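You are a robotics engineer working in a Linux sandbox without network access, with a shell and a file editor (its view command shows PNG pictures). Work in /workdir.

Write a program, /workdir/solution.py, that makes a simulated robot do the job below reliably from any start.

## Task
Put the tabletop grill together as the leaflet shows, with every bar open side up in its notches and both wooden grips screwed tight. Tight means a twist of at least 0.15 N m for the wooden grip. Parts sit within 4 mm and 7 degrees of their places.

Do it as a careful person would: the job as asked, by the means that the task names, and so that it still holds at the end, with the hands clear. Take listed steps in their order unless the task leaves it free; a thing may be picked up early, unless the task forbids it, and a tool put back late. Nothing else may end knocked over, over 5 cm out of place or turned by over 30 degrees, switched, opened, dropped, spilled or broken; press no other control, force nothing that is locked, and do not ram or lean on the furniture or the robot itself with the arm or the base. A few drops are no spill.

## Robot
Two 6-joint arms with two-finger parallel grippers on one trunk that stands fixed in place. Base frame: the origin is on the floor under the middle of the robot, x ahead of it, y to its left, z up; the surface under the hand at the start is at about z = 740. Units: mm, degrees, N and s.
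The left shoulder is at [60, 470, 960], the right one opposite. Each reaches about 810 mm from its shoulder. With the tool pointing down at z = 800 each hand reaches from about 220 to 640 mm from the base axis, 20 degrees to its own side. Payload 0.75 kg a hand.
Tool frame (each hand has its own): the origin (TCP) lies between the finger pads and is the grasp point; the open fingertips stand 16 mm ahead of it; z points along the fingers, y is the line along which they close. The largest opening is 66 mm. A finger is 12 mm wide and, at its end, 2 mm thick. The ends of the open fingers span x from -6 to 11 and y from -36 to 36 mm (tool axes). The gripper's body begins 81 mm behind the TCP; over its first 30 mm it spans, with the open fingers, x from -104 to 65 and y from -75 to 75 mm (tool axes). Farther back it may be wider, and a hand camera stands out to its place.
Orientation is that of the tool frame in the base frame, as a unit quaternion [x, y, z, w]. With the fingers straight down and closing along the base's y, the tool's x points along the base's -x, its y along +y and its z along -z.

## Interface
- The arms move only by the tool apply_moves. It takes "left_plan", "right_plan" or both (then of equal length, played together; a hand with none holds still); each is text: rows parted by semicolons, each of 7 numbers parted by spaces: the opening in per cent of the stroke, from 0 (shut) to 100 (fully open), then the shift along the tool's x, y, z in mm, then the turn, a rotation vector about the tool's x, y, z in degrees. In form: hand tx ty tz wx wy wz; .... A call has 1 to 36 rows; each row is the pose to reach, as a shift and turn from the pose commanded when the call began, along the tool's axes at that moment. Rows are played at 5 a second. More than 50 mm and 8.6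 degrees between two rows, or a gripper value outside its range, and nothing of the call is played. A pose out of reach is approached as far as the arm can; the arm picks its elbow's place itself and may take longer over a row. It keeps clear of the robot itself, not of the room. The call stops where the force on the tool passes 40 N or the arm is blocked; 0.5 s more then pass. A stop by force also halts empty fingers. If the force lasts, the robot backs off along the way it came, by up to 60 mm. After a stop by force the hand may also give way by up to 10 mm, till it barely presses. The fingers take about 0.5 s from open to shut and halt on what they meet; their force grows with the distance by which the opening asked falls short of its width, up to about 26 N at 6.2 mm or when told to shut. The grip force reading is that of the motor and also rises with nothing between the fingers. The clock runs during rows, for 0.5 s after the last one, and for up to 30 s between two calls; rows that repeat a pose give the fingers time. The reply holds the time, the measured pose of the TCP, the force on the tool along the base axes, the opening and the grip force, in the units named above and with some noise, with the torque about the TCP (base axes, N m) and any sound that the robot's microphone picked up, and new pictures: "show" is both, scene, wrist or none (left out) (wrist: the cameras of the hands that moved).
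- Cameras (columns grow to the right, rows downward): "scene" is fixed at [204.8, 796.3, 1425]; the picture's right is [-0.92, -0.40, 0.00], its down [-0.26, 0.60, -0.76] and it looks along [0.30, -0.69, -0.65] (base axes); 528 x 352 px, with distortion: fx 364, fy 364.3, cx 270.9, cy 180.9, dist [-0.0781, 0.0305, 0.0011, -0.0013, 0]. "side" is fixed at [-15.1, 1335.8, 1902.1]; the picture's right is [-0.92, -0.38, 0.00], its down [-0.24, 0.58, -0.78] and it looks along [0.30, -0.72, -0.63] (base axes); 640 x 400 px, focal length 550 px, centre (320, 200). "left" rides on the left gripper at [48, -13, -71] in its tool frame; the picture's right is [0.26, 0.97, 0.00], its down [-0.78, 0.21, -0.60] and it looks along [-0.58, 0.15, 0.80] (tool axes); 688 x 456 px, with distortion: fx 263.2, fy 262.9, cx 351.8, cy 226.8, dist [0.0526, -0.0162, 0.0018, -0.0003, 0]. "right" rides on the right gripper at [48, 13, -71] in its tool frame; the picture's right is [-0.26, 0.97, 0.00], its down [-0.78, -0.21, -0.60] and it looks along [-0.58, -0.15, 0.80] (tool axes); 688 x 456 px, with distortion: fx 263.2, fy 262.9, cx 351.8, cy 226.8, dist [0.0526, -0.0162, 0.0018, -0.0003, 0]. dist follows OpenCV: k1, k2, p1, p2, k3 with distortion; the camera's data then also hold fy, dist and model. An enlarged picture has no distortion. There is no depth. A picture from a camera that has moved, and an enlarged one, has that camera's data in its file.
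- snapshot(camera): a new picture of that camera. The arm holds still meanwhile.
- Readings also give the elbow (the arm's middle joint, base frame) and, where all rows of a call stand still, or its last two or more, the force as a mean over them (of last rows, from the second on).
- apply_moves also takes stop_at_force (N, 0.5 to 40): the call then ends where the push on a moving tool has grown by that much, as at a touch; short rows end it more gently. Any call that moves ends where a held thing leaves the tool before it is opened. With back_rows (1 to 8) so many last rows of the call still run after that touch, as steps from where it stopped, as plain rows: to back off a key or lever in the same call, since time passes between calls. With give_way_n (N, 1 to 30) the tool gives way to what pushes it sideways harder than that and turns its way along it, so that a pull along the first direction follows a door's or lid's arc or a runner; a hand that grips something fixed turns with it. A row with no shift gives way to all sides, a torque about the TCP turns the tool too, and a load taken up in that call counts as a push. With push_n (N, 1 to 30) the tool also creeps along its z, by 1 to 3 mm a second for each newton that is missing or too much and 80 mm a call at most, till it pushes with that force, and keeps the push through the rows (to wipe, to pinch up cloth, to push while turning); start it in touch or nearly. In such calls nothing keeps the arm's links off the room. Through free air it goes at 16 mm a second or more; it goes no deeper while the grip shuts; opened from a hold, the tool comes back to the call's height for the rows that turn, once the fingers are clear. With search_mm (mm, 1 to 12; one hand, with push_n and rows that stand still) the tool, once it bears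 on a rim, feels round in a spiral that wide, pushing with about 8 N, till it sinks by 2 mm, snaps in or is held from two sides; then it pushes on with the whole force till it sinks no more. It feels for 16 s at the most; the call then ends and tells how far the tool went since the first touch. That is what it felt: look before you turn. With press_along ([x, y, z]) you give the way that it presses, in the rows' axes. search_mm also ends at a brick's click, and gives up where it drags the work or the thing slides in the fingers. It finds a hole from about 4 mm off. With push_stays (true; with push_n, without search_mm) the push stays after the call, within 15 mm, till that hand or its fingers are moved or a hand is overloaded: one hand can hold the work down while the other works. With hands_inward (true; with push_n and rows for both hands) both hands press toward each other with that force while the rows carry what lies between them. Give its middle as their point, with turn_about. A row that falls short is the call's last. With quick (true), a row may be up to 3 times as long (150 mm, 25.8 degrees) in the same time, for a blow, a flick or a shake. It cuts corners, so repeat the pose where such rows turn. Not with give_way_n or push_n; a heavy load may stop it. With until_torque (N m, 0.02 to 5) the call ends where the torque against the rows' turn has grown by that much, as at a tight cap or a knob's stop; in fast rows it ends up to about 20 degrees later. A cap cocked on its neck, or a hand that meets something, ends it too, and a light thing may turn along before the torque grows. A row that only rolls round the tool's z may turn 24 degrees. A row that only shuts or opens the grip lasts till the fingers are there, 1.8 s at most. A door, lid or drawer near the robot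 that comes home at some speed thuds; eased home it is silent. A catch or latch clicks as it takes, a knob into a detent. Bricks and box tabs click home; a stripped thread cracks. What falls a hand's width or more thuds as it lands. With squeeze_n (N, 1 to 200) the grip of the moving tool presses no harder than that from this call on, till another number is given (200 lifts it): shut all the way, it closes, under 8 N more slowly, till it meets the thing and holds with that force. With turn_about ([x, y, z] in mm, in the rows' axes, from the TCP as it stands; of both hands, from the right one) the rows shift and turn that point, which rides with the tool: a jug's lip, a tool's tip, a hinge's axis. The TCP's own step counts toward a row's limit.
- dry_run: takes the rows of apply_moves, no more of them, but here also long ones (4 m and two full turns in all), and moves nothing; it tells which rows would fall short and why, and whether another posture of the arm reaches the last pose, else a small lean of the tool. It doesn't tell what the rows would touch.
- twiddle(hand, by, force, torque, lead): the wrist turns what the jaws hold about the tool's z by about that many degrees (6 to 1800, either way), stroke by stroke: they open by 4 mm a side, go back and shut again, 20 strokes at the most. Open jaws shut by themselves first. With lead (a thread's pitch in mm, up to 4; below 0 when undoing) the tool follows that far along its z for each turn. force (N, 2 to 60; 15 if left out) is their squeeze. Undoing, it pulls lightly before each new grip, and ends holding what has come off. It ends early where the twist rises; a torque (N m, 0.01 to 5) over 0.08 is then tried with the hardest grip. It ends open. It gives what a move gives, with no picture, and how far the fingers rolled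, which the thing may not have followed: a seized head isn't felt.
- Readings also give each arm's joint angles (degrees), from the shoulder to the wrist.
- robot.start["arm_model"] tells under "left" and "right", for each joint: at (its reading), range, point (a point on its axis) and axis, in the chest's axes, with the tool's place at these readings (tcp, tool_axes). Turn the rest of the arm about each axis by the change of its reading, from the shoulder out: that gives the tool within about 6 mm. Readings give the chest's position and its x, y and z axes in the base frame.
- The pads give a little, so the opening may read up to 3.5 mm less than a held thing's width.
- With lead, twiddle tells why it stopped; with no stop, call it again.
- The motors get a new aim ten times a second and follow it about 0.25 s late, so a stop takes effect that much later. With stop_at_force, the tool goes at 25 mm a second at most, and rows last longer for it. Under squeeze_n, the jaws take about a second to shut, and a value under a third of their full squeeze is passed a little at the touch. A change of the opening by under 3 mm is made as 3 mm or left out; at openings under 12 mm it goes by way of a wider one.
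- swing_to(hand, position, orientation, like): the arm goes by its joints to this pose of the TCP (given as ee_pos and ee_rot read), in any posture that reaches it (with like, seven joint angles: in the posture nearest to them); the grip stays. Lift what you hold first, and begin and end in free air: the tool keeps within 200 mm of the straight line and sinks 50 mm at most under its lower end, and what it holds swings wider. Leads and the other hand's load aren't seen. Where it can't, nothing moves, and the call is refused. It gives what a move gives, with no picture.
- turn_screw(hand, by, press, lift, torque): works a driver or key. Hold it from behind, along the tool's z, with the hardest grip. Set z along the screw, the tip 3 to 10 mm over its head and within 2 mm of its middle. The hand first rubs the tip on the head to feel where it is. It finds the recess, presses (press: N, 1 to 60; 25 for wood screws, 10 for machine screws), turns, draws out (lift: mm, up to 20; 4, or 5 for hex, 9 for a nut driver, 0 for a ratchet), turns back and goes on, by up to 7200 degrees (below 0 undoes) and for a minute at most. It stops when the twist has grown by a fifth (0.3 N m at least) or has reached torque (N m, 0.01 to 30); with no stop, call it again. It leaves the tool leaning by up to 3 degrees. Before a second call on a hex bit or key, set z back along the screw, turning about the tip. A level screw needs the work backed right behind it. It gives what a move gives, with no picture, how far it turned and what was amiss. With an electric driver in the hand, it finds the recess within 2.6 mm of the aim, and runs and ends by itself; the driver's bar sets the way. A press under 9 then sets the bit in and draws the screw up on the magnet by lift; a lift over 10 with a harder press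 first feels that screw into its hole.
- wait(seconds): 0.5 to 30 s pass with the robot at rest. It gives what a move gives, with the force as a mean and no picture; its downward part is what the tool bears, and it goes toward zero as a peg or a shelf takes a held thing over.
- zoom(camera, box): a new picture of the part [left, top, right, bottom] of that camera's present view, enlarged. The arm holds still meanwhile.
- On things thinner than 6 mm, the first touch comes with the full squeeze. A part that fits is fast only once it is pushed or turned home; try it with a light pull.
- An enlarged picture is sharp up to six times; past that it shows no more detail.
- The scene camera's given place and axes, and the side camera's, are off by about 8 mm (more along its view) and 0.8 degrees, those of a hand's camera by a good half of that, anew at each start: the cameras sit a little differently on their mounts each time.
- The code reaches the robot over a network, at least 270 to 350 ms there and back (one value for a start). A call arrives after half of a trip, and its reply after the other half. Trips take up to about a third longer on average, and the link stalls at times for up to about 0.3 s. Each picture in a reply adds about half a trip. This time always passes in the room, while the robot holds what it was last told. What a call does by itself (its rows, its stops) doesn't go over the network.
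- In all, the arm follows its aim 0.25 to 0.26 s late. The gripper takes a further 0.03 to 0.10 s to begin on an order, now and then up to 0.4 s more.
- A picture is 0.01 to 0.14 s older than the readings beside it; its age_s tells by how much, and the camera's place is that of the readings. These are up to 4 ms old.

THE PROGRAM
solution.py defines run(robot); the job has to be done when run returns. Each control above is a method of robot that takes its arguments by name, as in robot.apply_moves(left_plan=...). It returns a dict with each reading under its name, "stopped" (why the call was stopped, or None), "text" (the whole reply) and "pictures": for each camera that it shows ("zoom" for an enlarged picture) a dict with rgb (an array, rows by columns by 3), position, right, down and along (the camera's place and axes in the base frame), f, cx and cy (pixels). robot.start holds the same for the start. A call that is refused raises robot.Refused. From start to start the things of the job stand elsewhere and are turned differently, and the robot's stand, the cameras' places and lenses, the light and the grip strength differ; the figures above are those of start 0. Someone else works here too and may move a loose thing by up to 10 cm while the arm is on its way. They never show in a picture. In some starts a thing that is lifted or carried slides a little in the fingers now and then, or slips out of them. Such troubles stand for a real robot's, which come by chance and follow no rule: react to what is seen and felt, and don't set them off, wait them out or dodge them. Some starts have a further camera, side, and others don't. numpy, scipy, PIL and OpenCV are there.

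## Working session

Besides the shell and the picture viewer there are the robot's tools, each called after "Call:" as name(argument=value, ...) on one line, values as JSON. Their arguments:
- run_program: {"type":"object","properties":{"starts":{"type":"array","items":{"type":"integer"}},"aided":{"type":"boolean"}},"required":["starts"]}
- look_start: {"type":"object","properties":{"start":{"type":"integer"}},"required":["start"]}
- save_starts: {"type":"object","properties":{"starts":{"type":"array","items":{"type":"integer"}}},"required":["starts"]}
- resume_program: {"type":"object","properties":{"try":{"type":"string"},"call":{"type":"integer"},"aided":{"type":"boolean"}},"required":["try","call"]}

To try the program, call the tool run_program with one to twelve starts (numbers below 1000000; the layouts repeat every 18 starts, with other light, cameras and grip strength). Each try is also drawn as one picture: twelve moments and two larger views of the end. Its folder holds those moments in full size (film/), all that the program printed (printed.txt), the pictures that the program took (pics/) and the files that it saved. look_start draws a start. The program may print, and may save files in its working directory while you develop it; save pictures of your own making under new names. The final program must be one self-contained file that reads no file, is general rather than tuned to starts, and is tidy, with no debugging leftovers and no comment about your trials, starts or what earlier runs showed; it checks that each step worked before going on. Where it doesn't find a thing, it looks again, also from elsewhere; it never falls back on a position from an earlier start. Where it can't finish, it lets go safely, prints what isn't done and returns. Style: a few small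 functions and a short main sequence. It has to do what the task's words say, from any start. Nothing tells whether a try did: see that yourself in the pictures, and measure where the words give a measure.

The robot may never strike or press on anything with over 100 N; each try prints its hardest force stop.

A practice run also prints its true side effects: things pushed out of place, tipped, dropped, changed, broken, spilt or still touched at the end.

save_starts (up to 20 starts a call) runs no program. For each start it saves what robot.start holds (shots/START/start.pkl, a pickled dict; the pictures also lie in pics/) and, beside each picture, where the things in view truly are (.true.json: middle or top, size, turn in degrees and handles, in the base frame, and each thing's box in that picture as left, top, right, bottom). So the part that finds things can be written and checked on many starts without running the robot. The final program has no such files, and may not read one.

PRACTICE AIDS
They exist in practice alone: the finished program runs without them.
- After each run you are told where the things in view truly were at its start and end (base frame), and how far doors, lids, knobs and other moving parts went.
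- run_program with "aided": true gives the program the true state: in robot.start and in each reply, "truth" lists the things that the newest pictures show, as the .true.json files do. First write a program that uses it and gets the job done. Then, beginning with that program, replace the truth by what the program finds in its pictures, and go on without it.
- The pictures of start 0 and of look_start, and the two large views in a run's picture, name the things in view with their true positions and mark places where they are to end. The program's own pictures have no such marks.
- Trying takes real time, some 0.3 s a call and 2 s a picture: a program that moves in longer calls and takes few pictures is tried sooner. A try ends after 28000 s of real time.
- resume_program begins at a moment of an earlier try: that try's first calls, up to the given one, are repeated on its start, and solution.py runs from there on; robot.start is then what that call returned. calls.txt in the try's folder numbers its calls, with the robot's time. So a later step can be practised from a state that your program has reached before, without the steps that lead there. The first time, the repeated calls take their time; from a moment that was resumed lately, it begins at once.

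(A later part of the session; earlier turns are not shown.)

```bash
cd /workdir; cat src/c_vision.py src/d_world.py
```

```text
# ---------------------------------------------------------------- pictures

class Picture:
    """A hand camera's picture without distortion. Poses given to it are in the camera's axes."""

    def __init__(self, data):
        rgb, size = data["rgb"], data["rgb"].shape[1::-1]
        lens = np.array([[data["f"], 0, data["cx"]], [0, data.get("fy", data["f"]), data["cy"]], [0, 0, 1]])
        if "dist" in data:
            straight = cv2.getOptimalNewCameraMatrix(lens, np.array(data["dist"]), size, 0)[0]
            rgb, lens = cv2.undistort(rgb, lens, np.array(data["dist"]), None, straight), straight
        self.rgb, self.size, self.focal, self.centre = rgb, np.array(size), lens.diagonal()[:2], lens[:2, 2]
        self.log = cv2.GaussianBlur(np.log(rgb.astype(np.float32) + 20), (0, 0), 0.8)
        self.fields = {}

    def project(self, points):
        return self.focal * points[..., :2] / np.maximum(points[..., 2:], 1) + self.centre

    def shows(self, points, border=4):
        pixels = self.project(points)
        return (points[..., 2] > 20) & (pixels > border).all(-1) & (pixels < self.size - 1 - border).all(-1)

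    def at(self, image, pixels, border=cv2.BORDER_CONSTANT):
        """Reads an image at a table of pixels."""
        parts = np.array_split(pixels.astype(np.float32), 1 + len(pixels) // 30000)
        return np.concatenate([cv2.remap(image, part, None, cv2.INTER_LINEAR, borderMode=border) for part in parts])

    def normals(self, points, along):
        tangent = unit(self.project(points + 0.1 * along) - self.project(points))
        return tangent[..., ::-1] * (-1, 1)

    def field(self, blur):
        """How clearly an edge runs through each pixel, as a vector at twice the angle of its normal."""
        if not self.fields:
            gx, gy = (cv2.Sobel(self.log, cv2.CV_32F, *order) / 4 for order in ((1, 0), (0, 1)))
            doubled = np.dstack([(gx * gx - gy * gy).sum(2), (2 * gx * gy).sum(2)])
            self.fields[0] = unit(doubled) * np.clip((np.sqrt(norm(doubled, axis=2, keepdims=True)) - 0.03) / 0.2, 0, 1)
        if blur not in self.fields:
            self.fields[blur] = cv2.GaussianBlur(self.fields[0], (0, 0), blur)
        return self.fields[blur]

    def without(self, pixels):
        """A copy that is blind to the edges at these pixels."""
        blind, mask = copy.copy(self), np.zeros(self.size[::-1], np.uint8)
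        mask[tuple(np.round(pixels).astype(int).T[::-1])] = 1
        blind.fields = {0: self.field(0) * (1 - cv2.dilate(mask, np.ones((5, 5), np.uint8)))[..., None]}
        return blind

    def rate(self, pixels, normals, blur):
        """For each row of pixels, how well the picture's edges agree with the given normals."""
        doubled = np.stack([normals[..., 0] ** 2 - normals[..., 1] ** 2, 2 * normals.prod(-1)], -1)
        return (self.at(self.field(blur), pixels) * doubled.astype(np.float32)).sum(-1).mean(-1)

    def tint(self, points, weights):
        """How well the colours at each row of points suit a thing, from -1 to 1."""
        colours = self.at(self.log, self.project(points))
        return (np.clip(colours @ weights[:3] + weights[3], -1, 1) * self.shows(points)).mean(-1)

    def nearest_edges(self, pixels, normals, reach):
        """How far along its normal each pixel's nearest edge lies, and how clear it is (0 to 1)."""
        steps = np.arange(-reach - 2, reach + 3)
        across = pixels[:, None] + normals[:, None] * steps[:, None]
        profile = np.mean([self.at(self.log, across + t * normals[:, None, ::-1] * (1, -1), cv2.BORDER_REPLICATE)
                           for t in (-3, -1.5, 0, 1.5, 3)], 0)
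        slope = norm(profile[:, 2:] - profile[:, :-2], axis=2)
        peaks = (slope[:, 1:-1] >= slope[:, :-2]) & (slope[:, 1:-1] > slope[:, 2:])
        best = (np.minimum(slope[:, 1:-1], 0.3) * peaks * np.exp(-2 * (steps[2:-2] / reach) ** 2)).argmax(1)
        rows = np.arange(len(best))
        a, b, c = (slope[rows, best + k] for k in range(3))
        offset = steps[2:-2][best] + np.clip(0.5 * (a - c) / (a - 2 * b + c - 1e-9), -0.5, 0.5)
        return offset, np.clip((b - 0.025) / 0.1, 0, 1) * peaks[rows, best]

    def slopes(self, pose, points):
        """How the pixels of a shape's points move with a small step of the shape."""
        moved = carry(pose @ frame(1e-3 * np.eye(6)), points)
        return np.moveaxis(self.project(moved) - self.project(carry(pose, points)), 0, -1) * 1e3


def unhidden(picture, points, screens):
    """Indices of the points that the picture shows; screens are (shape, pose, margin) that may hide them."""
    shown = np.flatnonzero(picture.shows(points))
    for screen, place, margin in screens:
        own, eye = carry(inv(place), points[shown]), inv(place)[:3, 3]
        near = np.flatnonzero(norm(np.cross(unit(own - eye), screen.middle - eye), axis=1) < screen.radius + margin)
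        if len(near):
            shown = np.delete(shown, near[screen.hides(own[near], eye, margin)])
    return shown


def visible(picture, shape, pose, screens):
    shown = shape.seen_from(inv(pose)[:3, 3])
    return shown[unhidden(picture, carry(pose, shape.points[shown]), screens)]


def sweep(picture, shape, shown, pose, doubt):
    """Tries many poses drawn with the covariance doubt, then ever closer round the best ones."""
    shown = shown[:160]
    points, root = carry(pose, shape.points[shown]), np.linalg.cholesky(doubt)
    pixels, normals = picture.project(points), picture.normals(points, shape.along[shown] @ pose[:3, :3].T)
    moves = (picture.slopes(pose, shape.points[shown]) @ root).astype(np.float32)
    spread = np.sqrt((moves ** 2).sum((1, 2)).mean())
    draws, scale = np.zeros((1, 6)), 1.3
    while scale * spread > 0.5:
        blur = np.clip(np.round(scale * spread / 3) / 2, 0.5, 4)
        children = np.repeat(draws, (int(min(3000, 300 * spread)) if len(draws) == 1 else 750) // len(draws), 0)
        draws = np.concatenate([draws, children + scale * RANDOM.normal(size=children.shape)])
        shifted = pixels + (draws.astype(np.float32) @ moves.reshape(-1, 6).T).reshape(len(draws), -1, 2)
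        score = picture.rate(shifted, normals, blur)
        score -= 0.006 * abs(score.max()) * (draws ** 2).sum(1)
        draws, scale = draws[np.argsort(-score)[:25]], scale * 0.45
    return pose @ frame(root @ draws[0]), norm(moves @ draws[0], axis=1).mean()


def align(picture, shape, pose, doubt, screens=()):
    """Fits a shape's edges near a pose; None where too little of it shows."""
    start, prior, moved = pose, inv(doubt), np.inf
    for share in (1, 0.15, 0):
        if moved > 2:
            shown = visible(picture, shape, pose, screens)
        if len(shown) < 12:
            return None
        if share and moved > 8:
            pose, moved = sweep(picture, shape, shown, pose, share * doubt)
    for reach in (4, 3, 3):
        points = carry(pose, shape.points[shown])
        normals = picture.normals(points, shape.along[shown] @ pose[:3, :3].T)
        offset, clarity = picture.nearest_edges(picture.project(points), normals, reach)
        J = np.einsum("ni,nij->nj", normals, picture.slopes(pose, shape.points[shown]))
        scale = picture.focal[0] / points[:, 2]
        trust, step = clarity * np.minimum(1, 0.6 * scale) / (6 + scale ** 2), np.zeros(6)
        for _ in range(3):
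            weight = trust / (1 + ((offset - J @ step) / (0.4 * reach)) ** 2) ** 2
            information, pull = J.T @ (J * weight[:, None]), J.T @ (weight * offset)
            step = solve(information + prior, pull - prior @ step_of(inv(start) @ pose))
        pose = pose @ frame(step)
    met = clarity * (abs(offset - J @ step) < 1 + 0.15 * scale)
    return Fit(pose, met.mean(), len(shown), information, pull - information @ step)


# ---------------------------------------------------------------- what is known of arms and things

FINGERS = finger_shape()
OPEN = 66.0


@functools.lru_cache(None)
def gripper_shape(width, solids=None):
    return Shape(gripper_solids(width)[:solids], spacing=50)


def variance(spread):
    return np.diag(np.square(np.array(spread, float)))


class Arm:
    """An arm's readings and errors: offsets of its six joints, of its base and of its camera."""

    def __init__(self, name, start):
        self.name, self.side = name, 1 if name == "right" else -1
        self.errors, self.slot, self.mount = np.zeros(18), None, camera_mount(self.side)
        self.aim, self.sense, self.trim, self.opening, self.held = None, np.zeros(6), np.zeros((2, 6)), OPEN, None
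        self.adrift = False
        self.sample = Picture(start["pictures"][name])
        self.read(start)
        self.bias = (self.given_tool(start["pictures"][name]) - forward(self.side, self.q))[:3, 3]

    def read(self, reply):
        """The joint readings are coarse, so the finer reading of the tool's place sharpens them."""
        q = np.delete(reply[self.name + "_joint angles"], 2)
        tcp = forward(self.side, q)[:3, 3]
        J = (adjoint(shift(*-tcp)) @ jacobian(self.side, q))[3:]
        self.q = q + np.linalg.pinv(J) @ (reply[self.name + "_ee_pos"] - tcp)
        self.width, self.torque = reply[self.name + "_grip_width"], reply[self.name + "_torque"]

    def given_tool(self, data):
        axes = Rotation.from_matrix(np.column_stack([data["right"], data["down"], data["along"]]))
        return frame([*axes.as_rotvec() / DEG, *data["position"]]) @ inv(self.mount)

    def base(self):
        return shift(*shoulder(self.side)) @ frame(self.errors[6:12]) @ shift(*-shoulder(self.side))

    def tool(self, q=None):
        """Where the tool truly is at these joint readings."""
        return self.base() @ forward(self.side, (self.q if q is None else q) + self.errors[:6])

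    def joints(self, tool):
        """The joint readings at which the tool truly is at this pose."""
        return inverse(self.side, inv(self.base()) @ tool) - self.errors[:6]

    def lens(self):
        return self.mount @ frame(self.errors[12:])

    def tool_slopes(self, q):
        return np.hstack([jacobian(self.side, q + self.errors[:6]), adjoint(shift(*shoulder(self.side))), np.zeros((6, 6))])

    def first_doubt(self):
        """The hand may be turned by some degrees against its reading, but is shifted by some millimetres only."""
        doubt = variance([1.2, 0.8, 0.8, 2.5, 2, 2.5, 0.15, 0.15, 0.05, 2, 2, 1.2, 0.5, 0.5, 0.5, 4, 4, 8])
        middle = shift(400, -100 * self.side, 800)
        G = (adjoint(inv(middle)) @ self.tool_slopes(inverse(self.side, middle @ turn("y", 180))))[3:]
        return inv(inv(doubt) + G.T @ G / 5 ** 2)


class Thing:
    """pose is in the base frame, in the tool's axes while an arm holds the thing, and None while it is lost."""

    def __init__(self, kind):
        self.kind, self.shape = kind, kind.shape
        self.pose, self.holder, self.grasp, self.slot, self.tight = None, None, None, None, False
        self.last, self.source, self.failures = (450, 0), None, 0

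    def where(self):
        return self.holder.tool() @ self.pose if self.holder else self.pose

    def bears(self, poses):
        return (abs(inv(self.pose) @ poses)[..., :2, 3] < self.shape.high[:2]).all(-1)

    def lose(self):
        self.last = tuple(self.where()[:2, 3])
        if self.holder:
            self.holder.held = None
        self.pose, self.holder = None, None


View = collections.namedtuple("View", "picture arm q width")


def camera_of(view):
    return view.arm.tool(view.q) @ view.arm.lens()


class World:
    """A Kalman filter over the errors of both arms and the poses of all things."""

    def __init__(self, robot, arms, things):
        self.robot, self.arms, self.things, self.barriers, self.table = robot, arms, things, [], None
        self.box, self.board, self.rack = things[:3]
        ends = np.cumsum([18] * len(arms) + [6] * len(things))
        for member, first, end in zip(arms + things, [0, *ends], ends):
            member.slot = slice(first, end)
        self.doubt = np.eye(ends[-1])
        for arm in arms:
            self.doubt[arm.slot, arm.slot] = arm.first_doubt()

    def known(self, *but):
        return [thing for thing in self.things if thing.pose is not None and thing not in but]

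    def riders(self, board):
        """The parts that stand on a board, or in the firebox."""
        parts = [thing for thing in self.known() if thing.kind.grasps and not thing.holder and not board.kind.grasps]
        return [part for part in parts if board.bears(part.pose)]

    def other(self, arm):
        return self.arms[arm is self.arms[0]]

    def save(self):
        return self.doubt.copy(), [arm.errors.copy() for arm in self.arms], [thing.pose for thing in self.things]

    def restore(self, saved):
        self.doubt = saved[0].copy()
        for arm, errors in zip(self.arms, saved[1]):
            arm.errors = errors.copy()
        for thing, pose in zip(self.things, saved[2]):
            thing.pose = pose

    def put(self, thing, pose, spread):
        """Starts anew on a thing's pose; spread is along the base's axes, or the tool's for a held thing."""
        thing.pose = pose
        self.doubt[thing.slot] = self.doubt[:, thing.slot] = 0
        self.doubt[thing.slot, thing.slot] = self.own_axes(thing, spread)

    def loosen(self, thing, spread):
        """Allows that a thing has moved, together with what stands on it."""
        G = np.zeros((len(self.doubt), 6))
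        for other in [thing] + self.riders(thing):
            G[other.slot] = adjoint(inv(other.pose) @ thing.pose)
        self.doubt += G @ self.own_axes(thing, spread) @ G.T

    def drift(self, arm, travelled):
        """An arm's errors are not quite the same in another posture."""
        joints = slice(arm.slot.start, arm.slot.start + 6)
        self.doubt[joints, joints] += variance([0.03, 0.04, 0.04, 0.1, 0.1, 0.1]) * min(1, travelled.max() / 40)

    def own_axes(self, thing, spread):
        middle = carry(thing.pose, thing.shape.middle[None])[0]
        A = adjoint(inv(thing.pose) @ shift(*middle))
        return A @ variance(spread) @ A.T

    def relative(self, view, thing):
        """A thing's pose in a view, and how it depends on all unknowns."""
        camera, G = camera_of(view), np.zeros((6, len(self.doubt)))
        place = view.arm.tool(view.q) @ thing.pose if thing.holder is view.arm else thing.where()
        A = adjoint(inv(place))
        G[:, thing.slot] = np.eye(6)
        G[:, view.arm.slot][:, 12:] = -A @ adjoint(camera)
        if thing.holder is not view.arm:
            G[:, view.arm.slot] -= A @ view.arm.tool_slopes(view.q)
            if thing.holder:
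                G[:, thing.holder.slot] += A @ thing.holder.tool_slopes(thing.holder.q)
        return inv(camera) @ place, G

    def screens(self, view, thing):
        """Whatever may stand between the camera and a thing."""
        back = inv(camera_of(view))
        hands = [(gripper_shape(round(view.width), 2), inv(view.arm.lens()), 1.0)]
        hands += [(gripper_shape(round(arm.width)), back @ arm.tool(), 3.0) for arm in self.arms if arm is not view.arm]
        return hands + [(other.shape, back @ other.where(), -0.3) for other in self.known(thing)]

    def fit(self, view, thing, spread):
        pose, G = self.relative(view, thing)
        doubt = G @ self.doubt @ G.T + self.own_axes(thing, spread)
        return align(view.picture, thing.shape, pose, doubt, self.screens(view, thing))

    def learn(self, view, thing, fit, spread=None):
        """Takes a fit in. One that contradicts what was known shows that the thing has moved by up to spread."""
        H, noise, total = fit.information, self.own_axes(thing, (0.05, 0.05, 0.05, 0.2, 0.2, 0.2)), 0
        pose, G = self.relative(view, thing)
        gap = step_of(inv(pose) @ fit.pose)
        if spread and gap @ solve(np.eye(6) + H @ (G @ self.doubt @ G.T + noise), H @ gap) > 20:
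            self.loosen(thing, spread)
        for _ in range(3):
            gain = self.doubt @ G.T @ inv(np.eye(6) + H @ (G @ self.doubt @ G.T + noise))
            change = gain @ (fit.pull + H @ (gap + (G * total).sum(1))) - total
            total = total + change
            for arm in self.arms:
                arm.errors += change[arm.slot]
            for other in self.known():
                other.pose = other.pose @ frame(change[other.slot])
            shrink = gain @ H @ G @ self.doubt
            pose, G = self.relative(view, thing)
            gap = step_of(inv(pose) @ fit.pose)
        self.doubt -= (shrink + shrink.T) / 2

    def learn_mount(self, arm, pictures):
        """The fingers alone stay sharp in the mean of an arm's pictures."""
        picture = copy.copy(pictures[0])
        picture.log, picture.fields = np.log(np.mean([np.exp(p.log) for p in pictures], 0)), {}
        mount = slice(arm.slot.start + 12, arm.slot.stop)
        A = adjoint(arm.mount)
        fit = max((align(picture, FINGERS, inv(arm.mount @ shift(z=z)), A @ self.doubt[mount, mount] @ A.T)
                   for z in (-8, 0, 8)), key=lambda fit: fit.quality)
        arm.errors[12:] = step_of(inv(fit.pose @ arm.mount))
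        self.doubt[mount, mount] = variance((0.25, 0.25, 0.25, 0.35, 0.35, 0.4))
        return fit.quality > 0.65
```

```bash
cd /workdir; cat src/e_parts.py src/f_search.py
```

```text
# ---------------------------------------------------------------- the parts and their places

Kind = collections.namedtuple("Kind", "name shape tint core least stances spins grasps seats", defaults=[(), ()])
Grasp = collections.namedtuple("Grasp", "tool opening width cost")

GREY, RED, AMBER = np.array([-6, 0, 6, 2.3]), np.array([3, -3, 0, -1.9]), np.array([2, 0, -2, -0.9])
ONE_WAY, BOTH_WAYS, ALL_ROUND = turn("z", [0]), turn("z", [0, 180]), turn("z", np.arange(0, 360, 15))
RACK_SEATS, HOLDER_SEATS, PEG_SEATS = shift(0, np.arange(-90, 91, 30), 14.5), shift(0, [56, 94], 8), shift(125, [-35, -85], 8)


def loaded(carrier, part, seats):
    return Shape(carrier.solids + [carry(seat, solid) for seat in seats for solid in part.solids], spacing=6)


def pinches(offsets, ys, z, opening, width, cost=0):
    """Grasps across a long part with the fingertips at height z; the hand may lean along the part."""
    return [Grasp(shift(x, y, z) @ turn("y", 180 + lean) @ shift(-4, 0, -16), opening, width,
                  cost + (lean / 25) ** 2 + 1.5 * (x / max(1, *offsets)) ** 2)
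            for x in offsets for y in ys for lean in range(-40, 41, 8)]


def round_grasps(z, depth, leans, opening, width):
    """Grasps across a round part's axis at height z, with the fingertips depth beyond that point."""
    return [Grasp(shift(z=z) @ turn("y", 180 + lean) @ shift(-3 * (lean != 0), 0, depth - 16), opening, width, 0)
            for lean in leans]


def along(half, y, z):
    return block(np.linspace(-half, half, 8 // len(y)), y, [z])


BOX = Kind("firebox", FIREBOX, GREY, along(100, (-30, 65), 60), 0.5, ONE_WAY, ONE_WAY)
PARTS_BOARD = Kind("parts board", loaded(BOARD, BEARER, HOLDER_SEATS), GREY, along(110, (56, 94), 26), 0.4, ONE_WAY, ONE_WAY)
BAR_RACK = Kind("bar rack", loaded(RACK, BAR, RACK_SEATS), GREY, along(70, (-60, 60), 24), 0.4, ONE_WAY, BOTH_WAYS)
COAL_PAN = Kind("coal pan", PAN, GREY, along(72, (-25, 25), 10), 0.52, ONE_WAY, BOTH_WAYS,
                pinches((-8, 0, 8), [0], 20, 22, 5.6), shift([0], 17.5, 50))
GREASE_CUP = Kind("grease cup", CUP, RED, block((-9, 9), (-9, 9), (8, 26)), 0.25, turn("y", [0, 90]), ALL_ROUND,
                  round_grasps(26, 6, (0, 12, -12, 24, -24, 36, -36), 46, 34) + round_grasps(17, 6, (45, -45, 90, -90), 46, 34),
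                  shift([0], -78.5, 19))
GREASE_GUTTER = Kind("grease gutter", GUTTER, GREY, along(95, [0], 8), 0.55, turn("x", [0, 90]), BOTH_WAYS,
                     pinches((-40, -20, 0, 20, 40), (-10.2, 10.2), 6, 11, 1.6), shift([0], -70, 78.3))
NOTCHED_BEARER = Kind("bearer", BEARER, GREY, along(115, [0], 18), 0.42, turn("x", [0, 90]), BOTH_WAYS,
                      pinches((-30, -15, 0, 15, 30), [0], 14, 18, 4) + pinches((-30, -15, 15, 30), [0], 20, 14, 4, 2),
                      shift(0, [67.5, -32.5], 72))
GRILL_BAR = Kind("bar", BAR, GREY, along(80, [0], 9), 0.55, turn("x", [0, 61, 90, 180]), BOTH_WAYS,
                 pinches((-30, -15, 0, 15, 30), [0], 8.5, 24, 16) + pinches((-20, 0, 20), (-7.35, 7.35), 9, 11, 1.3, 8),
                 shift(np.arange(-90, 91, 30), 17.5, 100) @ turn("z", 90))
WOODEN_GRIP = Kind("wooden grip", GRIP, AMBER, block((-6, 6), (-6, 6), (6, 40)), 0.55, turn("y", [0, 90]), ALL_ROUND,
                   round_grasps(43, 6, [0], 38, 27.6) + round_grasps(36, 7, (25, -25, 40, -40, 50, -50, 65, -65, 90, -90), 38, 27.6)
                   + round_grasps(28, 7, (115, -115, 135, -135), 38, 27.6)
                   + [Grasp(shift(z=25) @ turn("x", 90) @ shift(-3, 0, -9), 62, 50, 2)],
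                   shift([-168, 168], 0, 19))
LEAFLET_ORDER = (COAL_PAN, GREASE_CUP, GREASE_GUTTER, NOTCHED_BEARER, GRILL_BAR, WOODEN_GRIP)


# ---------------------------------------------------------------- searching

FAR = 650
SLACK, SEATED, ANYHOW = (0.1, 0.1, 0.1, 0.4, 0.4, 0.4), (1.5, 1.5, 1, 2, 2, 1), (6, 6, 4, 6, 6, 4)
LEVEL, FLAT = (0.02, 0.02, 2, 8, 8, 0.05), (0.7, 0.7, 4, 6, 6, 0.7)


class Relief:
    """The height of whatever stands on the table, on a grid of one millimetre."""

    def __init__(self, solids):
        self.maps = {0: np.full((1600, 1000), TABLE, np.float32)}
        for solid in sorted(solids, key=lambda solid: solid[:, 2].max()):
            cv2.fillConvexPoly(self.maps[0], cv2.convexHull(self.cells(solid)), solid[:, 2].max())

    @staticmethod
    def cells(points):
        return np.clip(points[..., :2] + (0.5, 800.5), 0, (999, 1599)).astype(np.int32)

    def room(self, points, margin=0):
        """How far each row of points could sink if all that stands there were wider by margin."""
        if margin not in self.maps:
            self.maps[margin] = cv2.dilate(self.maps[0], cv2.getStructuringElement(cv2.MORPH_ELLIPSE, (2 * margin + 1,) * 2))
        cells = self.cells(points)
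        return (points[..., 2] - self.maps[margin][cells[..., 1], cells[..., 0]]).min(-1)


def relief_of(things, solids=()):
    return Relief([carry(thing.pose, s) for thing in things if not thing.holder for s in thing.shape.solids] + list(solids))


def lowered(relief, shape, poses):
    """The poses at which a shape comes to rest when it is let down from the given ones."""
    return shift(z=-relief.room(carry(poses, shape.skin[::1 + len(shape.skin) // 60]))) @ poses


def edge_scores(picture, shape, poses, blur):
    """A rough match of many poses: it takes all edges that face the camera as seen."""
    some = slice(500 if shape.smooth.mean() > 0.5 else 200)
    ray = -(poses[:, None, :3, 3] @ poses[:, :3, :3]) - shape.points[some]
    a, b = (ray * shape.n1[some]).sum(2), (ray * shape.n2[some]).sum(2)
    facing = np.where(shape.smooth[some], a * b < 0, np.maximum(a, b) >= 0)
    points = carry(poses, shape.points[some])
    normals = picture.normals(points, shape.along[some] @ np.swapaxes(poses[:, :3, :3], 1, 2))
    return picture.rate(picture.project(points), normals * facing[..., None], blur) / (facing.mean(1) + 1e-3)


def unexplained(world, view):
    """The view's picture without the edges of the things that are known."""
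    points = [np.zeros((0, 3))]
    for thing in world.known():
        pose = world.relative(view, thing)[0]
        points.append(carry(pose, thing.shape.points[visible(view.picture, thing.shape, pose, world.screens(view, thing))]))
    return view.picture.without(view.picture.project(np.concatenate(points)))


def contrast(picture, kind, poses):
    """How much the colour inside a thing at each pose suits it, and that round it does not."""
    middle, half = kind.core.mean(0), np.ptp(kind.core, axis=0) / 2 + 12 + kind.shape.radius / 6
    rim = middle + half * np.delete(block((-1, 0, 1), (-1, 0, 1), [0]), 4, 0)
    return picture.tint(carry(poses, kind.core), kind.tint) - 0.5 * picture.tint(carry(poses, rim), kind.tint)


def starting_poses(world, view, kind, relief, area):
    """Resting poses within an area (x, y, radius) at which the picture has the colour of a kind of thing."""
    picture, back, middle, radius = view.picture, inv(camera_of(view)), kind.core.mean(0), kind.shape.radius
    x, y = grid(*(c + np.arange(-area[2], area[2], 3 + radius / 40) for c in area[:2]))
    spots = np.column_stack([x, y, middle[2] - relief.room(np.column_stack([x, y, 0 * x])[:, None])])
    probes = [[0, 0, 0]] if radius < 150 else circle(0, 0, 0, 20, 6)
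    spots = spots[picture.tint(carry(back, spots[:, None] + probes), kind.tint) > (0.05 if radius < 150 else -0.3)]
    spots = spots[unhidden(picture, carry(back, spots), world.screens(view, None))]
    yaws = np.arange(0, 360, max(3.6, 400 / radius))
    turns = np.concatenate([turn("z", yaws[yaws < 360 / (len(kind.spins) if stance[2, 2] > 0.9 else 1)]) @ stance
                            for stance in kind.stances]) @ shift(*-middle)
    poses = [turns[:0]]
    for level in (spots[:, 2] < TABLE + middle[2] + 20, spots[:, 2] >= TABLE + middle[2] + 20):
        if level.any():
            tints = np.array([contrast(picture, kind, back @ shift(*spots[level].T) @ T) for T in turns])
            j, i = np.unravel_index(np.argsort(-(tints + 0.2 * RANDOM.random(tints.shape)).ravel())[:3000], tints.shape)
            poses.append(shift(*spots[level][i].T) @ turns[j])
    return np.concatenate(poses)


def guesses(world, view, kind, area):
    """A few unlike resting poses that suit the picture's colours and unexplained edges best."""
    picture, back, shape = unexplained(world, view), inv(camera_of(view)), kind.shape
    relief = relief_of(world.known() if kind.grasps else [])
    poses, found = starting_poses(world, view, kind, relief, area), []
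    scale = picture.focal[0] / norm(carry(back, np.array([[*area[:2], TABLE]])))
    for size in (3, 2, 1, 1) if len(poses) else ():
        poses = lowered(relief, shape, poses)
        scores = edge_scores(picture, shape, back @ poses, np.ceil(size * scale * 2.5) / 2)
        found = distinct(poses, scores * (1 + picture.tint(carry(back @ poses, kind.core), kind.tint)), shape, 8 * size, 12 / size)
        pivots = np.repeat([pose @ shift(*shape.middle) for _, pose in found], 60, 0)
        steps = RANDOM.normal(size=(4, len(pivots))) * size * (np.arange(len(pivots)) % 60 > 0)
        places = shift(*pivots[:, :3, 3].T)
        poses = shift(*steps[:2] * 0.7) @ places @ turn("z", steps[2] * 50 / shape.radius) @ inv(places) @ pivots
        poses = poses @ shift(steps[3] * shape.high[0] / 25) @ shift(*-shape.middle)
    return found[:3]


def distinct(poses, scores, shape, count, apart):
    """The best poses with their scores, leaving out those close to a better one."""
    ends = carry(poses, np.array([shape.middle, shape.high]))
    scores, found = scores.copy(), []
    while len(found) < count and scores.max() > -9:
        best = scores.argmax()
        found.append((scores[best], poses[best]))
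        scores[norm(ends - ends[best], axis=2).max(1) < apart] = -9
    return found


def shows_much(world, view, thing):
    pose = world.relative(view, thing)[0]
    shown = visible(view.picture, thing.shape, pose, world.screens(view, thing))
    return norm(pose[:3, 3]) < FAR and len(shown) > 0.35 * len(thing.shape.seen_from(inv(pose)[:3, 3]))


def confirm(world, thing, pose, spread, views, needed):
    """Places a thing and refines its pose in the views; returns the evidence for it, if so many of them bear it out."""
    world.put(thing, pose, spread)
    marks, kind = [], thing.kind
    for view in views:
        fit = shows_much(world, view, thing) and world.fit(view, thing, SLACK)
        if fit:
            marks.append((fit.count, fit.quality, view.picture.tint(carry(fit.pose, kind.core)[None], kind.tint)[0]))
            if fit.quality > 0.8 * kind.least:
                world.learn(view, thing, fit)
    count, quality, tint = np.reshape(marks, (-1, 3)).T
    if (quality > kind.least).sum() < needed or tint.mean() < 0 or count @ (quality - kind.least) < 0 or overlaps(world, thing):
        return 0
    return count @ (quality - 0.8 * kind.least) * (0.8 if spread is ANYHOW or pose[2, 2] < 0.9 else 1)


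def overlaps(world, thing):
    """Whether a thing would take the room of another of its own sort, part or board."""
    points = carry(thing.pose, thing.shape.skin[::10])
    for other in world.known(thing):
        own = carry(inv(other.where()), points)
        if bool(other.kind.grasps) == bool(thing.kind.grasps) and ((own > other.shape.low) & (own < other.shape.high)).all(1).mean() > 0.15:
            return True
    return False


def hunt(world, thing, trials, views, needed=1):
    """Settles on the best of the trials, each a pose, its spread and the view to begin with. True if one suits."""
    thing.pose = None
    before = world.save()
    best = (0, before)
    for pose, spread, first in trials:
        evidence = confirm(world, thing, pose, spread, [first] + [view for view in views if view is not first], needed)
        if evidence > best[0]:
            best = (evidence, world.save())
        world.restore(before)
    world.restore(best[1])
    return thing.pose is not None


def lies_flat(relief, shape, poses):
    """Whether all that is under a shape is level with its underside."""
    points = carry(poses, shape.skin[::1 + len(shape.skin) // 60])
    points[..., 2] = points[..., 2].min(-1, keepdims=True)
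    return abs(relief.room(points[..., None, :])).max(-1) < 1.5


def trials_in(world, views, kind, area):
    relief = relief_of(world.known())
    found = [(score, pose, view) for view in views for score, pose in guesses(world, view, kind, area)]
    found.sort(key=lambda guess: -guess[0])
    return [(pose, LEVEL if not kind.grasps else FLAT if lies_flat(relief, kind.shape, pose) else ANYHOW, view)
            for score, pose, view in found if score > (0.6 if kind.grasps else 0.35) * found[0][0]]


def observe(world, view):
    """Refines the known things that a view shows, and returns those that it bears out."""
    matched = []
    for thing in world.known():
        fit = norm(world.relative(view, thing)[0][:3, 3]) < FAR and world.fit(view, thing, SLACK)
        if fit and fit.count > 25 and fit.quality > thing.kind.least:
            world.learn(view, thing, fit, (2, 2, 2, 3, 3, 2) if thing.kind.grasps else (0, 0, 1, 3, 3, 0))
            matched.append(thing)
    return matched
```

```bash
cd /workdir; cat src/g_motion.py src/h_look.py
```

```text
# ---------------------------------------------------------------- moving

HOME = np.array([10, -20, 100, 0, 90, 0.0])
HAND_BALLS = np.array([[0, 0, -200, 55], [0, 0, -145, 55], [0, 0, -95, 80], [-85, 0, -115, 42], [55, 0, -80, 38],
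                       [0, 0, -45, 62], [0, 0, 0, 40]])


class Trouble(Exception):
    """A step that did not go as planned."""


@functools.lru_cache(None)
def hand_points(width):
    solids = gripper_solids(width)
    return np.concatenate([skin(solids[:2], 4), skin(solids[2:], 14)])


def bulk(arm):
    """Points on the hand and on what it holds, in the tool's axes."""
    if arm.held:
        return np.concatenate([hand_points(round(arm.width)), carry(arm.held.pose, arm.held.shape.skin)])
    return hand_points(round(max(arm.width, arm.opening)))


def obstacles(world, *but):
    return relief_of(world.known(*but), world.barriers)


def balls(arm, q):
    """Spheres round the forearm, the hand and what it holds."""
    frames, own = links(arm.side, q), HAND_BALLS
    if arm.held:
        own = np.concatenate([own, np.insert(carry(arm.held.pose, arm.held.kind.core), 3, 25, 1)])
    forearm = shift(z=np.arange(0, 300, 60))[:, :3, 3]
    return np.concatenate([carry(frames[2], forearm), carry(frames[5], own[:, :3])], -2), np.r_[[45] * 5, own[:, 3]]


def arm_gap(arm, q, other, other_q):
    (a, ra), (b, rb) = balls(arm, q), balls(other, other_q)
    return (norm(a[..., :, None, :] - b[..., None, :, :], axis=-1) - ra[:, None] - rb).min((-1, -2))


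def order(world, control, **arguments):
    """Calls one of the robot's controls and takes the readings."""
    try:
        reply = getattr(world.robot, control)(**arguments)
    except world.robot.Refused as refusal:
        raise Trouble(refusal)
    for arm in world.arms:
        arm.read(reply)
    return reply


def note_stop(arm, reply):
    """After a stop, or a pose out of reach, the commanded pose is no longer known well."""
    reason = reply["stopped"] or ("out of reach" in reply["text"] and "a pose was out of reach")
    if reason:
        arm.aim, arm.sense, arm.adrift = arm.q + lead(arm, arm.q, 0), np.zeros(6), True
        if arm.held and "left the tool" in reason:
            arm.held.lose()
    return reason


def lead(arm, q, sense):
    """How far ahead of each joint its aim lies while it turns in this sense. The shoulder's grows with its load."""
    load = 0.68 * np.sin((q[1] + 11) * DEG) + 0.41 * np.sin((q[1] + q[2]) * DEG)
    play, sag = arm.trim + [[0.13, 0.47 + 0.78 * load, 0.4, 0.17, 0.17, 0.12], [0, 1.68 * load, 0.33, 0, 0.1, 0]]
    return sense * play - sag


def swing(world, arm, q):
    """Goes to joint angles by the robot's own means, after which the commanded pose is known."""
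    aim = q + lead(arm, q, 0)
    T = forward(arm.side, aim)
    reply = order(world, "swing_to", hand=arm.name, position=T[:3, 3].tolist(), like=np.insert(q, 2, 0).tolist(),
                  orientation=Rotation.from_matrix(T[:3, :3]).as_quat().tolist())
    arm.aim, arm.sense, arm.adrift = aim, np.zeros(6), False
    if note_stop(arm, reply):
        raise Trouble(reply["stopped"])


def command(world, arm, aims, **options):
    """Sends joint aims as rows; returns why the robot stopped, if it did."""
    for first in range(0, len(aims), 22):
        part = np.array(aims[first:first + 22])
        steps = step_of(inv(forward(arm.side, arm.aim)) @ forward(arm.side, part))
        rows = ";".join(" ".join(f"{v:.3f}" for v in (arm.opening / OPEN * 100, *step[3:], *step[:3])) for step in steps)
        reply = order(world, "apply_moves", **{arm.name + "_plan": rows}, **options)
        arm.aim = part[-1]
        if reason := note_stop(arm, reply):
            return reason


def between(arm, start, end, stride=45.0):
    """Joint angles on the way from start to end, at most stride apart."""
    T = forward(arm.side, np.linspace(start, end, 9))
    steps = step_of(inv(T[:-1]) @ T[1:])
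    count = 8 * max(norm(steps[:, 3:], axis=1).max() / stride, norm(steps[:, :3], axis=1).max() / 7.5)
    return list(np.linspace(start, end, int(count) + 2)[1:])


def follow(world, arm, path, onward=False):
    """Goes along joint angles, each joint led by as much as it trails. onward builds on the lead that it has now."""
    at, aims = arm.q, [arm.aim]
    extra = onward * (arm.aim - at - lead(arm, at, arm.sense))
    for q in path:
        moves = abs(q - at) > 0.03
        arm.sense, at = np.where(moves, np.sign(q - at), arm.sense), np.where(moves, q, at)
        aims += between(arm, aims[-1], at + lead(arm, at, arm.sense) + extra)
    world.drift(arm, abs(np.diff([arm.q, *path], axis=0)).sum(0))
    if reason := command(world, arm, aims[1:] + aims[-1:] * (not onward)):
        raise Trouble(reason)


def line(arm, start, end, stride):
    step = step_of(inv(start) @ end)
    count = int(max(norm(step[3:]) / stride, norm(step[:3]) / 5)) + 1
    return list(arm.joints(start @ frame(np.outer(np.arange(1, count + 1) / count, step))))


def nudge(world, arm, tool, marks):
    """A short step that brings marks (tool axes) to where they are at a tool pose; the big joints turn back only for much."""
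    points, twists, weights = carry(arm.tool(), marks), arm.tool_slopes(arm.q)[:, :6].T, (1, 1, 0.5)
    J = ((np.cross(twists[:, None, :3] * DEG, points) + twists[:, None, 3:]) * weights).reshape(6, -1).T
    error = ((carry(tool, marks) - points) * weights).ravel()
    if abs(error).max() > 60:
        raise Trouble("the hand is far from its place")
    step = np.linalg.lstsq(J, error, rcond=None)[0]
    free = (step * arm.sense >= 0) | (abs(step) > (0, 0.6, 0.5, 0, 0, 0))
    follow(world, arm, [arm.q + np.linalg.lstsq(J * free, error, rcond=None)[0]], onward=True)


def settle(world, arm, tool, marks, within):
    """Corrects in free air until the marks are at their places."""
    for _ in range(4):
        if norm((carry(arm.tool(), marks) - carry(tool, marks)) * (1, 1, 0.3), axis=1).max() < within:
            break
        nudge(world, arm, tool, marks)


def is_in_way(arm, path, other):
    return arm_gap(arm, np.array(path), other, other.q).min() < 15


def way(world, arm, goal, relief):
    """The lowest clear path to joint angles, if there is one: straight up, across by the joints, straight down."""
    points, ends, other = bulk(arm), arm.tool(np.array([arm.q, goal])), world.other(arm)
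    heights = (0, 25, 50, 80, 120, 170, 230, 300)
    for up, down in sorted(itertools.product(heights, heights), key=sum):
        rise = line(arm, ends[0], shift(z=up) @ ends[0], 15) if up else [arm.q]
        fall = line(arm, ends[1], shift(z=down) @ ends[1], 25)[::-1] if down else []
        across = between(arm, rise[-1], (fall + [goal])[0], 15)
        path = rise + across[2::3] + fall + [goal]
        if joint_room(np.array(path)).min() < -6 or other.held and goal is not HOME and is_in_way(arm, path, other):
            continue
        if relief.room(carry(arm.tool(np.array(rise[-1:] + across)), points), 10).min() > 12:
            return path


def travel(world, arm, goal):
    """Goes to joint angles through free air; the other arm makes room unless it holds something."""
    if arm.adrift:
        arm.adrift = False
        swing(world, arm, arm.joints(shift(z=20) @ arm.tool()).clip(JOINT_LOW - 3, JOINT_HIGH))
    other, path = world.other(arm), way(world, arm, goal, obstacles(world))
    if path is None:
        raise Trouble("no clear way")
    if goal is not HOME and norm(other.q - HOME) > 5 and is_in_way(arm, path, other):
        travel(world, other, HOME)
    follow(world, arm, path)
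    miss = (arm.q - goal).clip(-0.5, 0.5) * (abs(path[0] - goal) > 3)
    arm.trim += 0.15 * np.array([-arm.sense * miss, miss])


def set_opening(world, arm, opening, **options):
    """Lets the arm go slack where it is and moves the fingers."""
    arm.opening, arm.sense = opening, 0.5 * arm.sense
    aims = between(arm, arm.aim, arm.q + lead(arm, arm.q, arm.sense))
    command(world, arm, aims + aims[-1:], **options)


# ---------------------------------------------------------------- looking

def viewpoint(world, arm, points, distances, elevations, unlike=(), thing=None):
    """Joint angles from which a hand camera sees the points well, and from another side than the directions unlike."""
    count, centre, other = 4000, points.mean(0), world.other(arm)
    azimuth, spin = RANDOM.uniform(-180, 180, (2, count))
    distance, elevation, pitch = (RANDOM.uniform(*ends, count) for ends in (distances, elevations, (14, 28)))
    cameras = (shift(*centre) @ turn("z", azimuth) @ turn("y", 90 - elevation) @ shift(z=distance) @ turn("x", 180)
               @ turn("z", spin) @ turn("x", -pitch))
    q = arm.joints(cameras @ inv(arm.lens()))
    costs = abs(q - arm.q).max(1) / 300 + abs(q[:, 3]) / 200 + distance / 500
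    for direction in unlike:
        costs += np.maximum(0, unit(cameras[:, :3, 3] - centre) @ direction) ** 3
    costs[(joint_room(q) < 3) | (arm_gap(arm, q, other, other.q) < 25)] = np.inf
    relief, best = obstacles(world), (np.inf, None)
    for k in np.argsort(costs)[:150]:
        hand = carry(arm.tool(q[k]), bulk(arm))
        if costs[k] < best[0] and relief.room(hand, 10) > 25 and hand[:, 0].min() > 110:
            view = View(arm.sample, arm, q[k], arm.width)
            seen = unhidden(view.picture, carry(inv(camera_of(view)), points), world.screens(view, thing))
            best = min(best, (costs[k] + 3 * (1 - len(seen) / len(points)), k))
    return None if best[1] is None else q[best[1]]


def take_picture(world, arm, points=None):
    """A picture by a hand camera, enlarged round the points if some are given."""
    order(world, "wait", seconds=0.5)
    if points is None:
        data = world.robot.snapshot(camera=arm.name)["pictures"][arm.name]
    else:
        pixels = arm.sample.project(carry(inv(arm.tool() @ arm.lens()), points)).clip(0, arm.sample.size)
        size = arm.sample.size * np.clip(((np.ptp(pixels, axis=0) + 24) / arm.sample.size).max(), 0.2, 0.9)
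        corner = ((pixels.min(0) + pixels.max(0) - size) / 2).clip(0, arm.sample.size - size)
        data = world.robot.zoom(camera=arm.name, box=np.r_[corner, corner + size].round().tolist())["pictures"]["zoom"]
    return View(Picture(data), arm, inverse(arm.side, shift(*-arm.bias) @ arm.given_tool(data)), arm.width)


def sight(view, point):
    return unit(camera_of(view)[:3, 3] - point)


def patch(x, y, radius):
    return np.concatenate([circle(x, y, TABLE + 30, r, 8)[1:] for r in (radius / 2, radius)])


def look_over(world, arm, area, earlier, enlarge=True):
    """A view of an area (x, y, radius) of the table, from another side than the earlier views."""
    points = patch(*area)
    unlike = [sight(view, points.mean(0)) for view in earlier]
    q = viewpoint(world, arm, points, (1.2 * area[2] + 130, 1.6 * area[2] + 240), (45, 85), unlike)
    if q is None:
        return []
    travel(world, arm, q)
    return [take_picture(world, arm, points if enlarge else None)]


def free_seats(world, kind):
    """Places made for a kind of part, on the boards or in the grill."""
    boards = [(world.box, kind.seats), (world.rack, RACK_SEATS if kind is GRILL_BAR else ()),
              (world.board, HOLDER_SEATS if kind is NOTCHED_BEARER else PEG_SEATS if kind is WOODEN_GRIP else ())]
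    seats = [board.pose @ seat for board, seats in boards if board.pose is not None for seat in seats]
    return [seat for seat in seats if not any(is_at(thing, seat, 10) for thing in world.known() if thing.kind is kind)]


def is_at(thing, place, within):
    """Whether a thing sits within so many millimetres, and twice as many degrees, of a place."""
    if thing.pose is None or thing.holder:
        return False
    step = step_of(inv(place @ shift(*thing.shape.middle)) @ thing.pose @ thing.kind.spins @ shift(*thing.shape.middle))
    ends = step[:, :3] * np.maximum(0.5, np.array([0, 1, 1]) * thing.shape.high[0] * DEG) * (1, 1, len(thing.kind.spins) < 3)
    return bool(((norm(step[:, 3:], axis=1) < within) & (norm(ends, axis=1) < within) & (abs(step[:, 2]) < 20)).any())


def search(world, things, views, area):
    """Tries to find lost parts in the views, first in their seats and then anywhere in an area."""
    for anywhere in (False, True):
        failed = []
        for thing in things:
            if thing.pose is None and not any(kind is thing.kind for kind in failed):
                trials = (trials_in(world, views[-1:], thing.kind, area) if anywhere
                          else [(seat, SEATED, views[-1]) for seat in free_seats(world, thing.kind)])
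                if not hunt(world, thing, trials, views):
                    failed.append(thing.kind)


def find(world, things):
    """Looks for lost things round where they were last, each place from two sides, and then all over the table."""
    places = [(*place, 170) for place in dict.fromkeys(thing.last for thing in things if thing.pose is None)]
    everywhere = [(x, y, 170) for x in (340, 560) for y in range(-500, 501, 200)]
    everywhere.sort(key=lambda area: min((np.hypot(area[0] - x, area[1] - y) for x, y, _ in places), default=0))
    for area in places + everywhere:
        arm, views = world.arms[int(area[1] < 0)], []
        for _ in range(2):
            if all(thing.pose is not None for thing in things):
                return
            for view in look_over(world, arm, area, views):
                views.append(view)
                observe(world, view)
                search(world, things, views, (*area[:2], area[2] + 60))


def relocate(world, thing, guesses, views):
    """Finds a thing anew: at one of the guesses (pose, spread), in the views, or by looking round. What is on it goes along."""
    riders = [(part, inv(thing.pose) @ part.pose) for part in world.riders(thing)]
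    for lost in [thing] + [part for part, _ in riders]:
        lost.lose()
    for view in views:
        observe(world, view)
    if not hunt(world, thing, [(*guess, views[-1]) for guess in guesses], views):
        search(world, [thing], views, (*thing.last, 150))
        find(world, [thing])
    if thing.pose is None:
        raise Trouble(f"the {thing.kind.name} is not to be seen")
    for part, pose in riders:
        world.put(part, thing.pose @ pose, SEATED)


def find_boards(world, views):
    """The boards are told apart by what lies on them; as a row of bars also matches one place on, the bare outline decides."""
    for board, bare in zip(world.things, (FIREBOX, BOARD, RACK)):
        before = world.save()
        if board.pose is None and hunt(world, board, trials_in(world, views, board.kind, (480, 0, 560)), views):
            board.shape, rough = bare, board.pose
            if bare is RACK:
                world.restore(before)
                hunt(world, board, [(rough @ shift(y=y), LEVEL, view) for y in (-30, 0, 30) for view in views], views)
    return all(board.pose is not None for board in world.things[:3])


def survey(world):
    """Learns how the cameras sit and finds the firebox, the boards and the parts."""
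    world.barriers = [block((150, 999), (-800, 800), (TABLE, 860)), block((620, 999), (-800, 800), (TABLE, 1010))]
    for arm in world.arms:
        swing(world, arm, HOME)
    views = []
    for attempt in range(3):
        for arm in world.arms:
            own = [view for view in views if view.arm is arm]
            for y in (0, 380, 0, 330):
                own += look_over(world, arm, (480, -y * arm.side, 170), own[-2::-2], enlarge=False)
            views = [view for view in views if view.arm is not arm] + own
            if world.box.pose is None:
                world.learn_mount(arm, [view.picture for view in own])
        if find_boards(world, views):
            break
    if world.box.pose is None:
        raise Trouble("the firebox is not to be seen")
    world.barriers = leaflet_room(world.box)
    world.table = np.concatenate([carry(board.pose, board.shape.corners)[:, :2] for board in world.known()])
    parts = world.things[3:]
    for thing in parts:
        hunt(world, thing, [(seat, SEATED, views[0]) for seat in free_seats(world, thing.kind)[len(thing.kind.seats):]], views)
        board = world.rack if thing.kind is GRILL_BAR else world.board
        thing.last = thing.last if board.pose is None else tuple(board.pose[:2, 3])
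    find(world, parts)


def leaflet_room(box):
    """Steps that enclose the leaflet, which leans back behind the firebox."""
    x, y = carry(box.pose, FIREBOX.corners)[:, 0].max() + 55, box.pose[1, 3]
    return [block((x + 30 * k, 999), (y - 250, y + 250), (TABLE, TABLE + 52 * (k + 1))) for k in range(5)]
```

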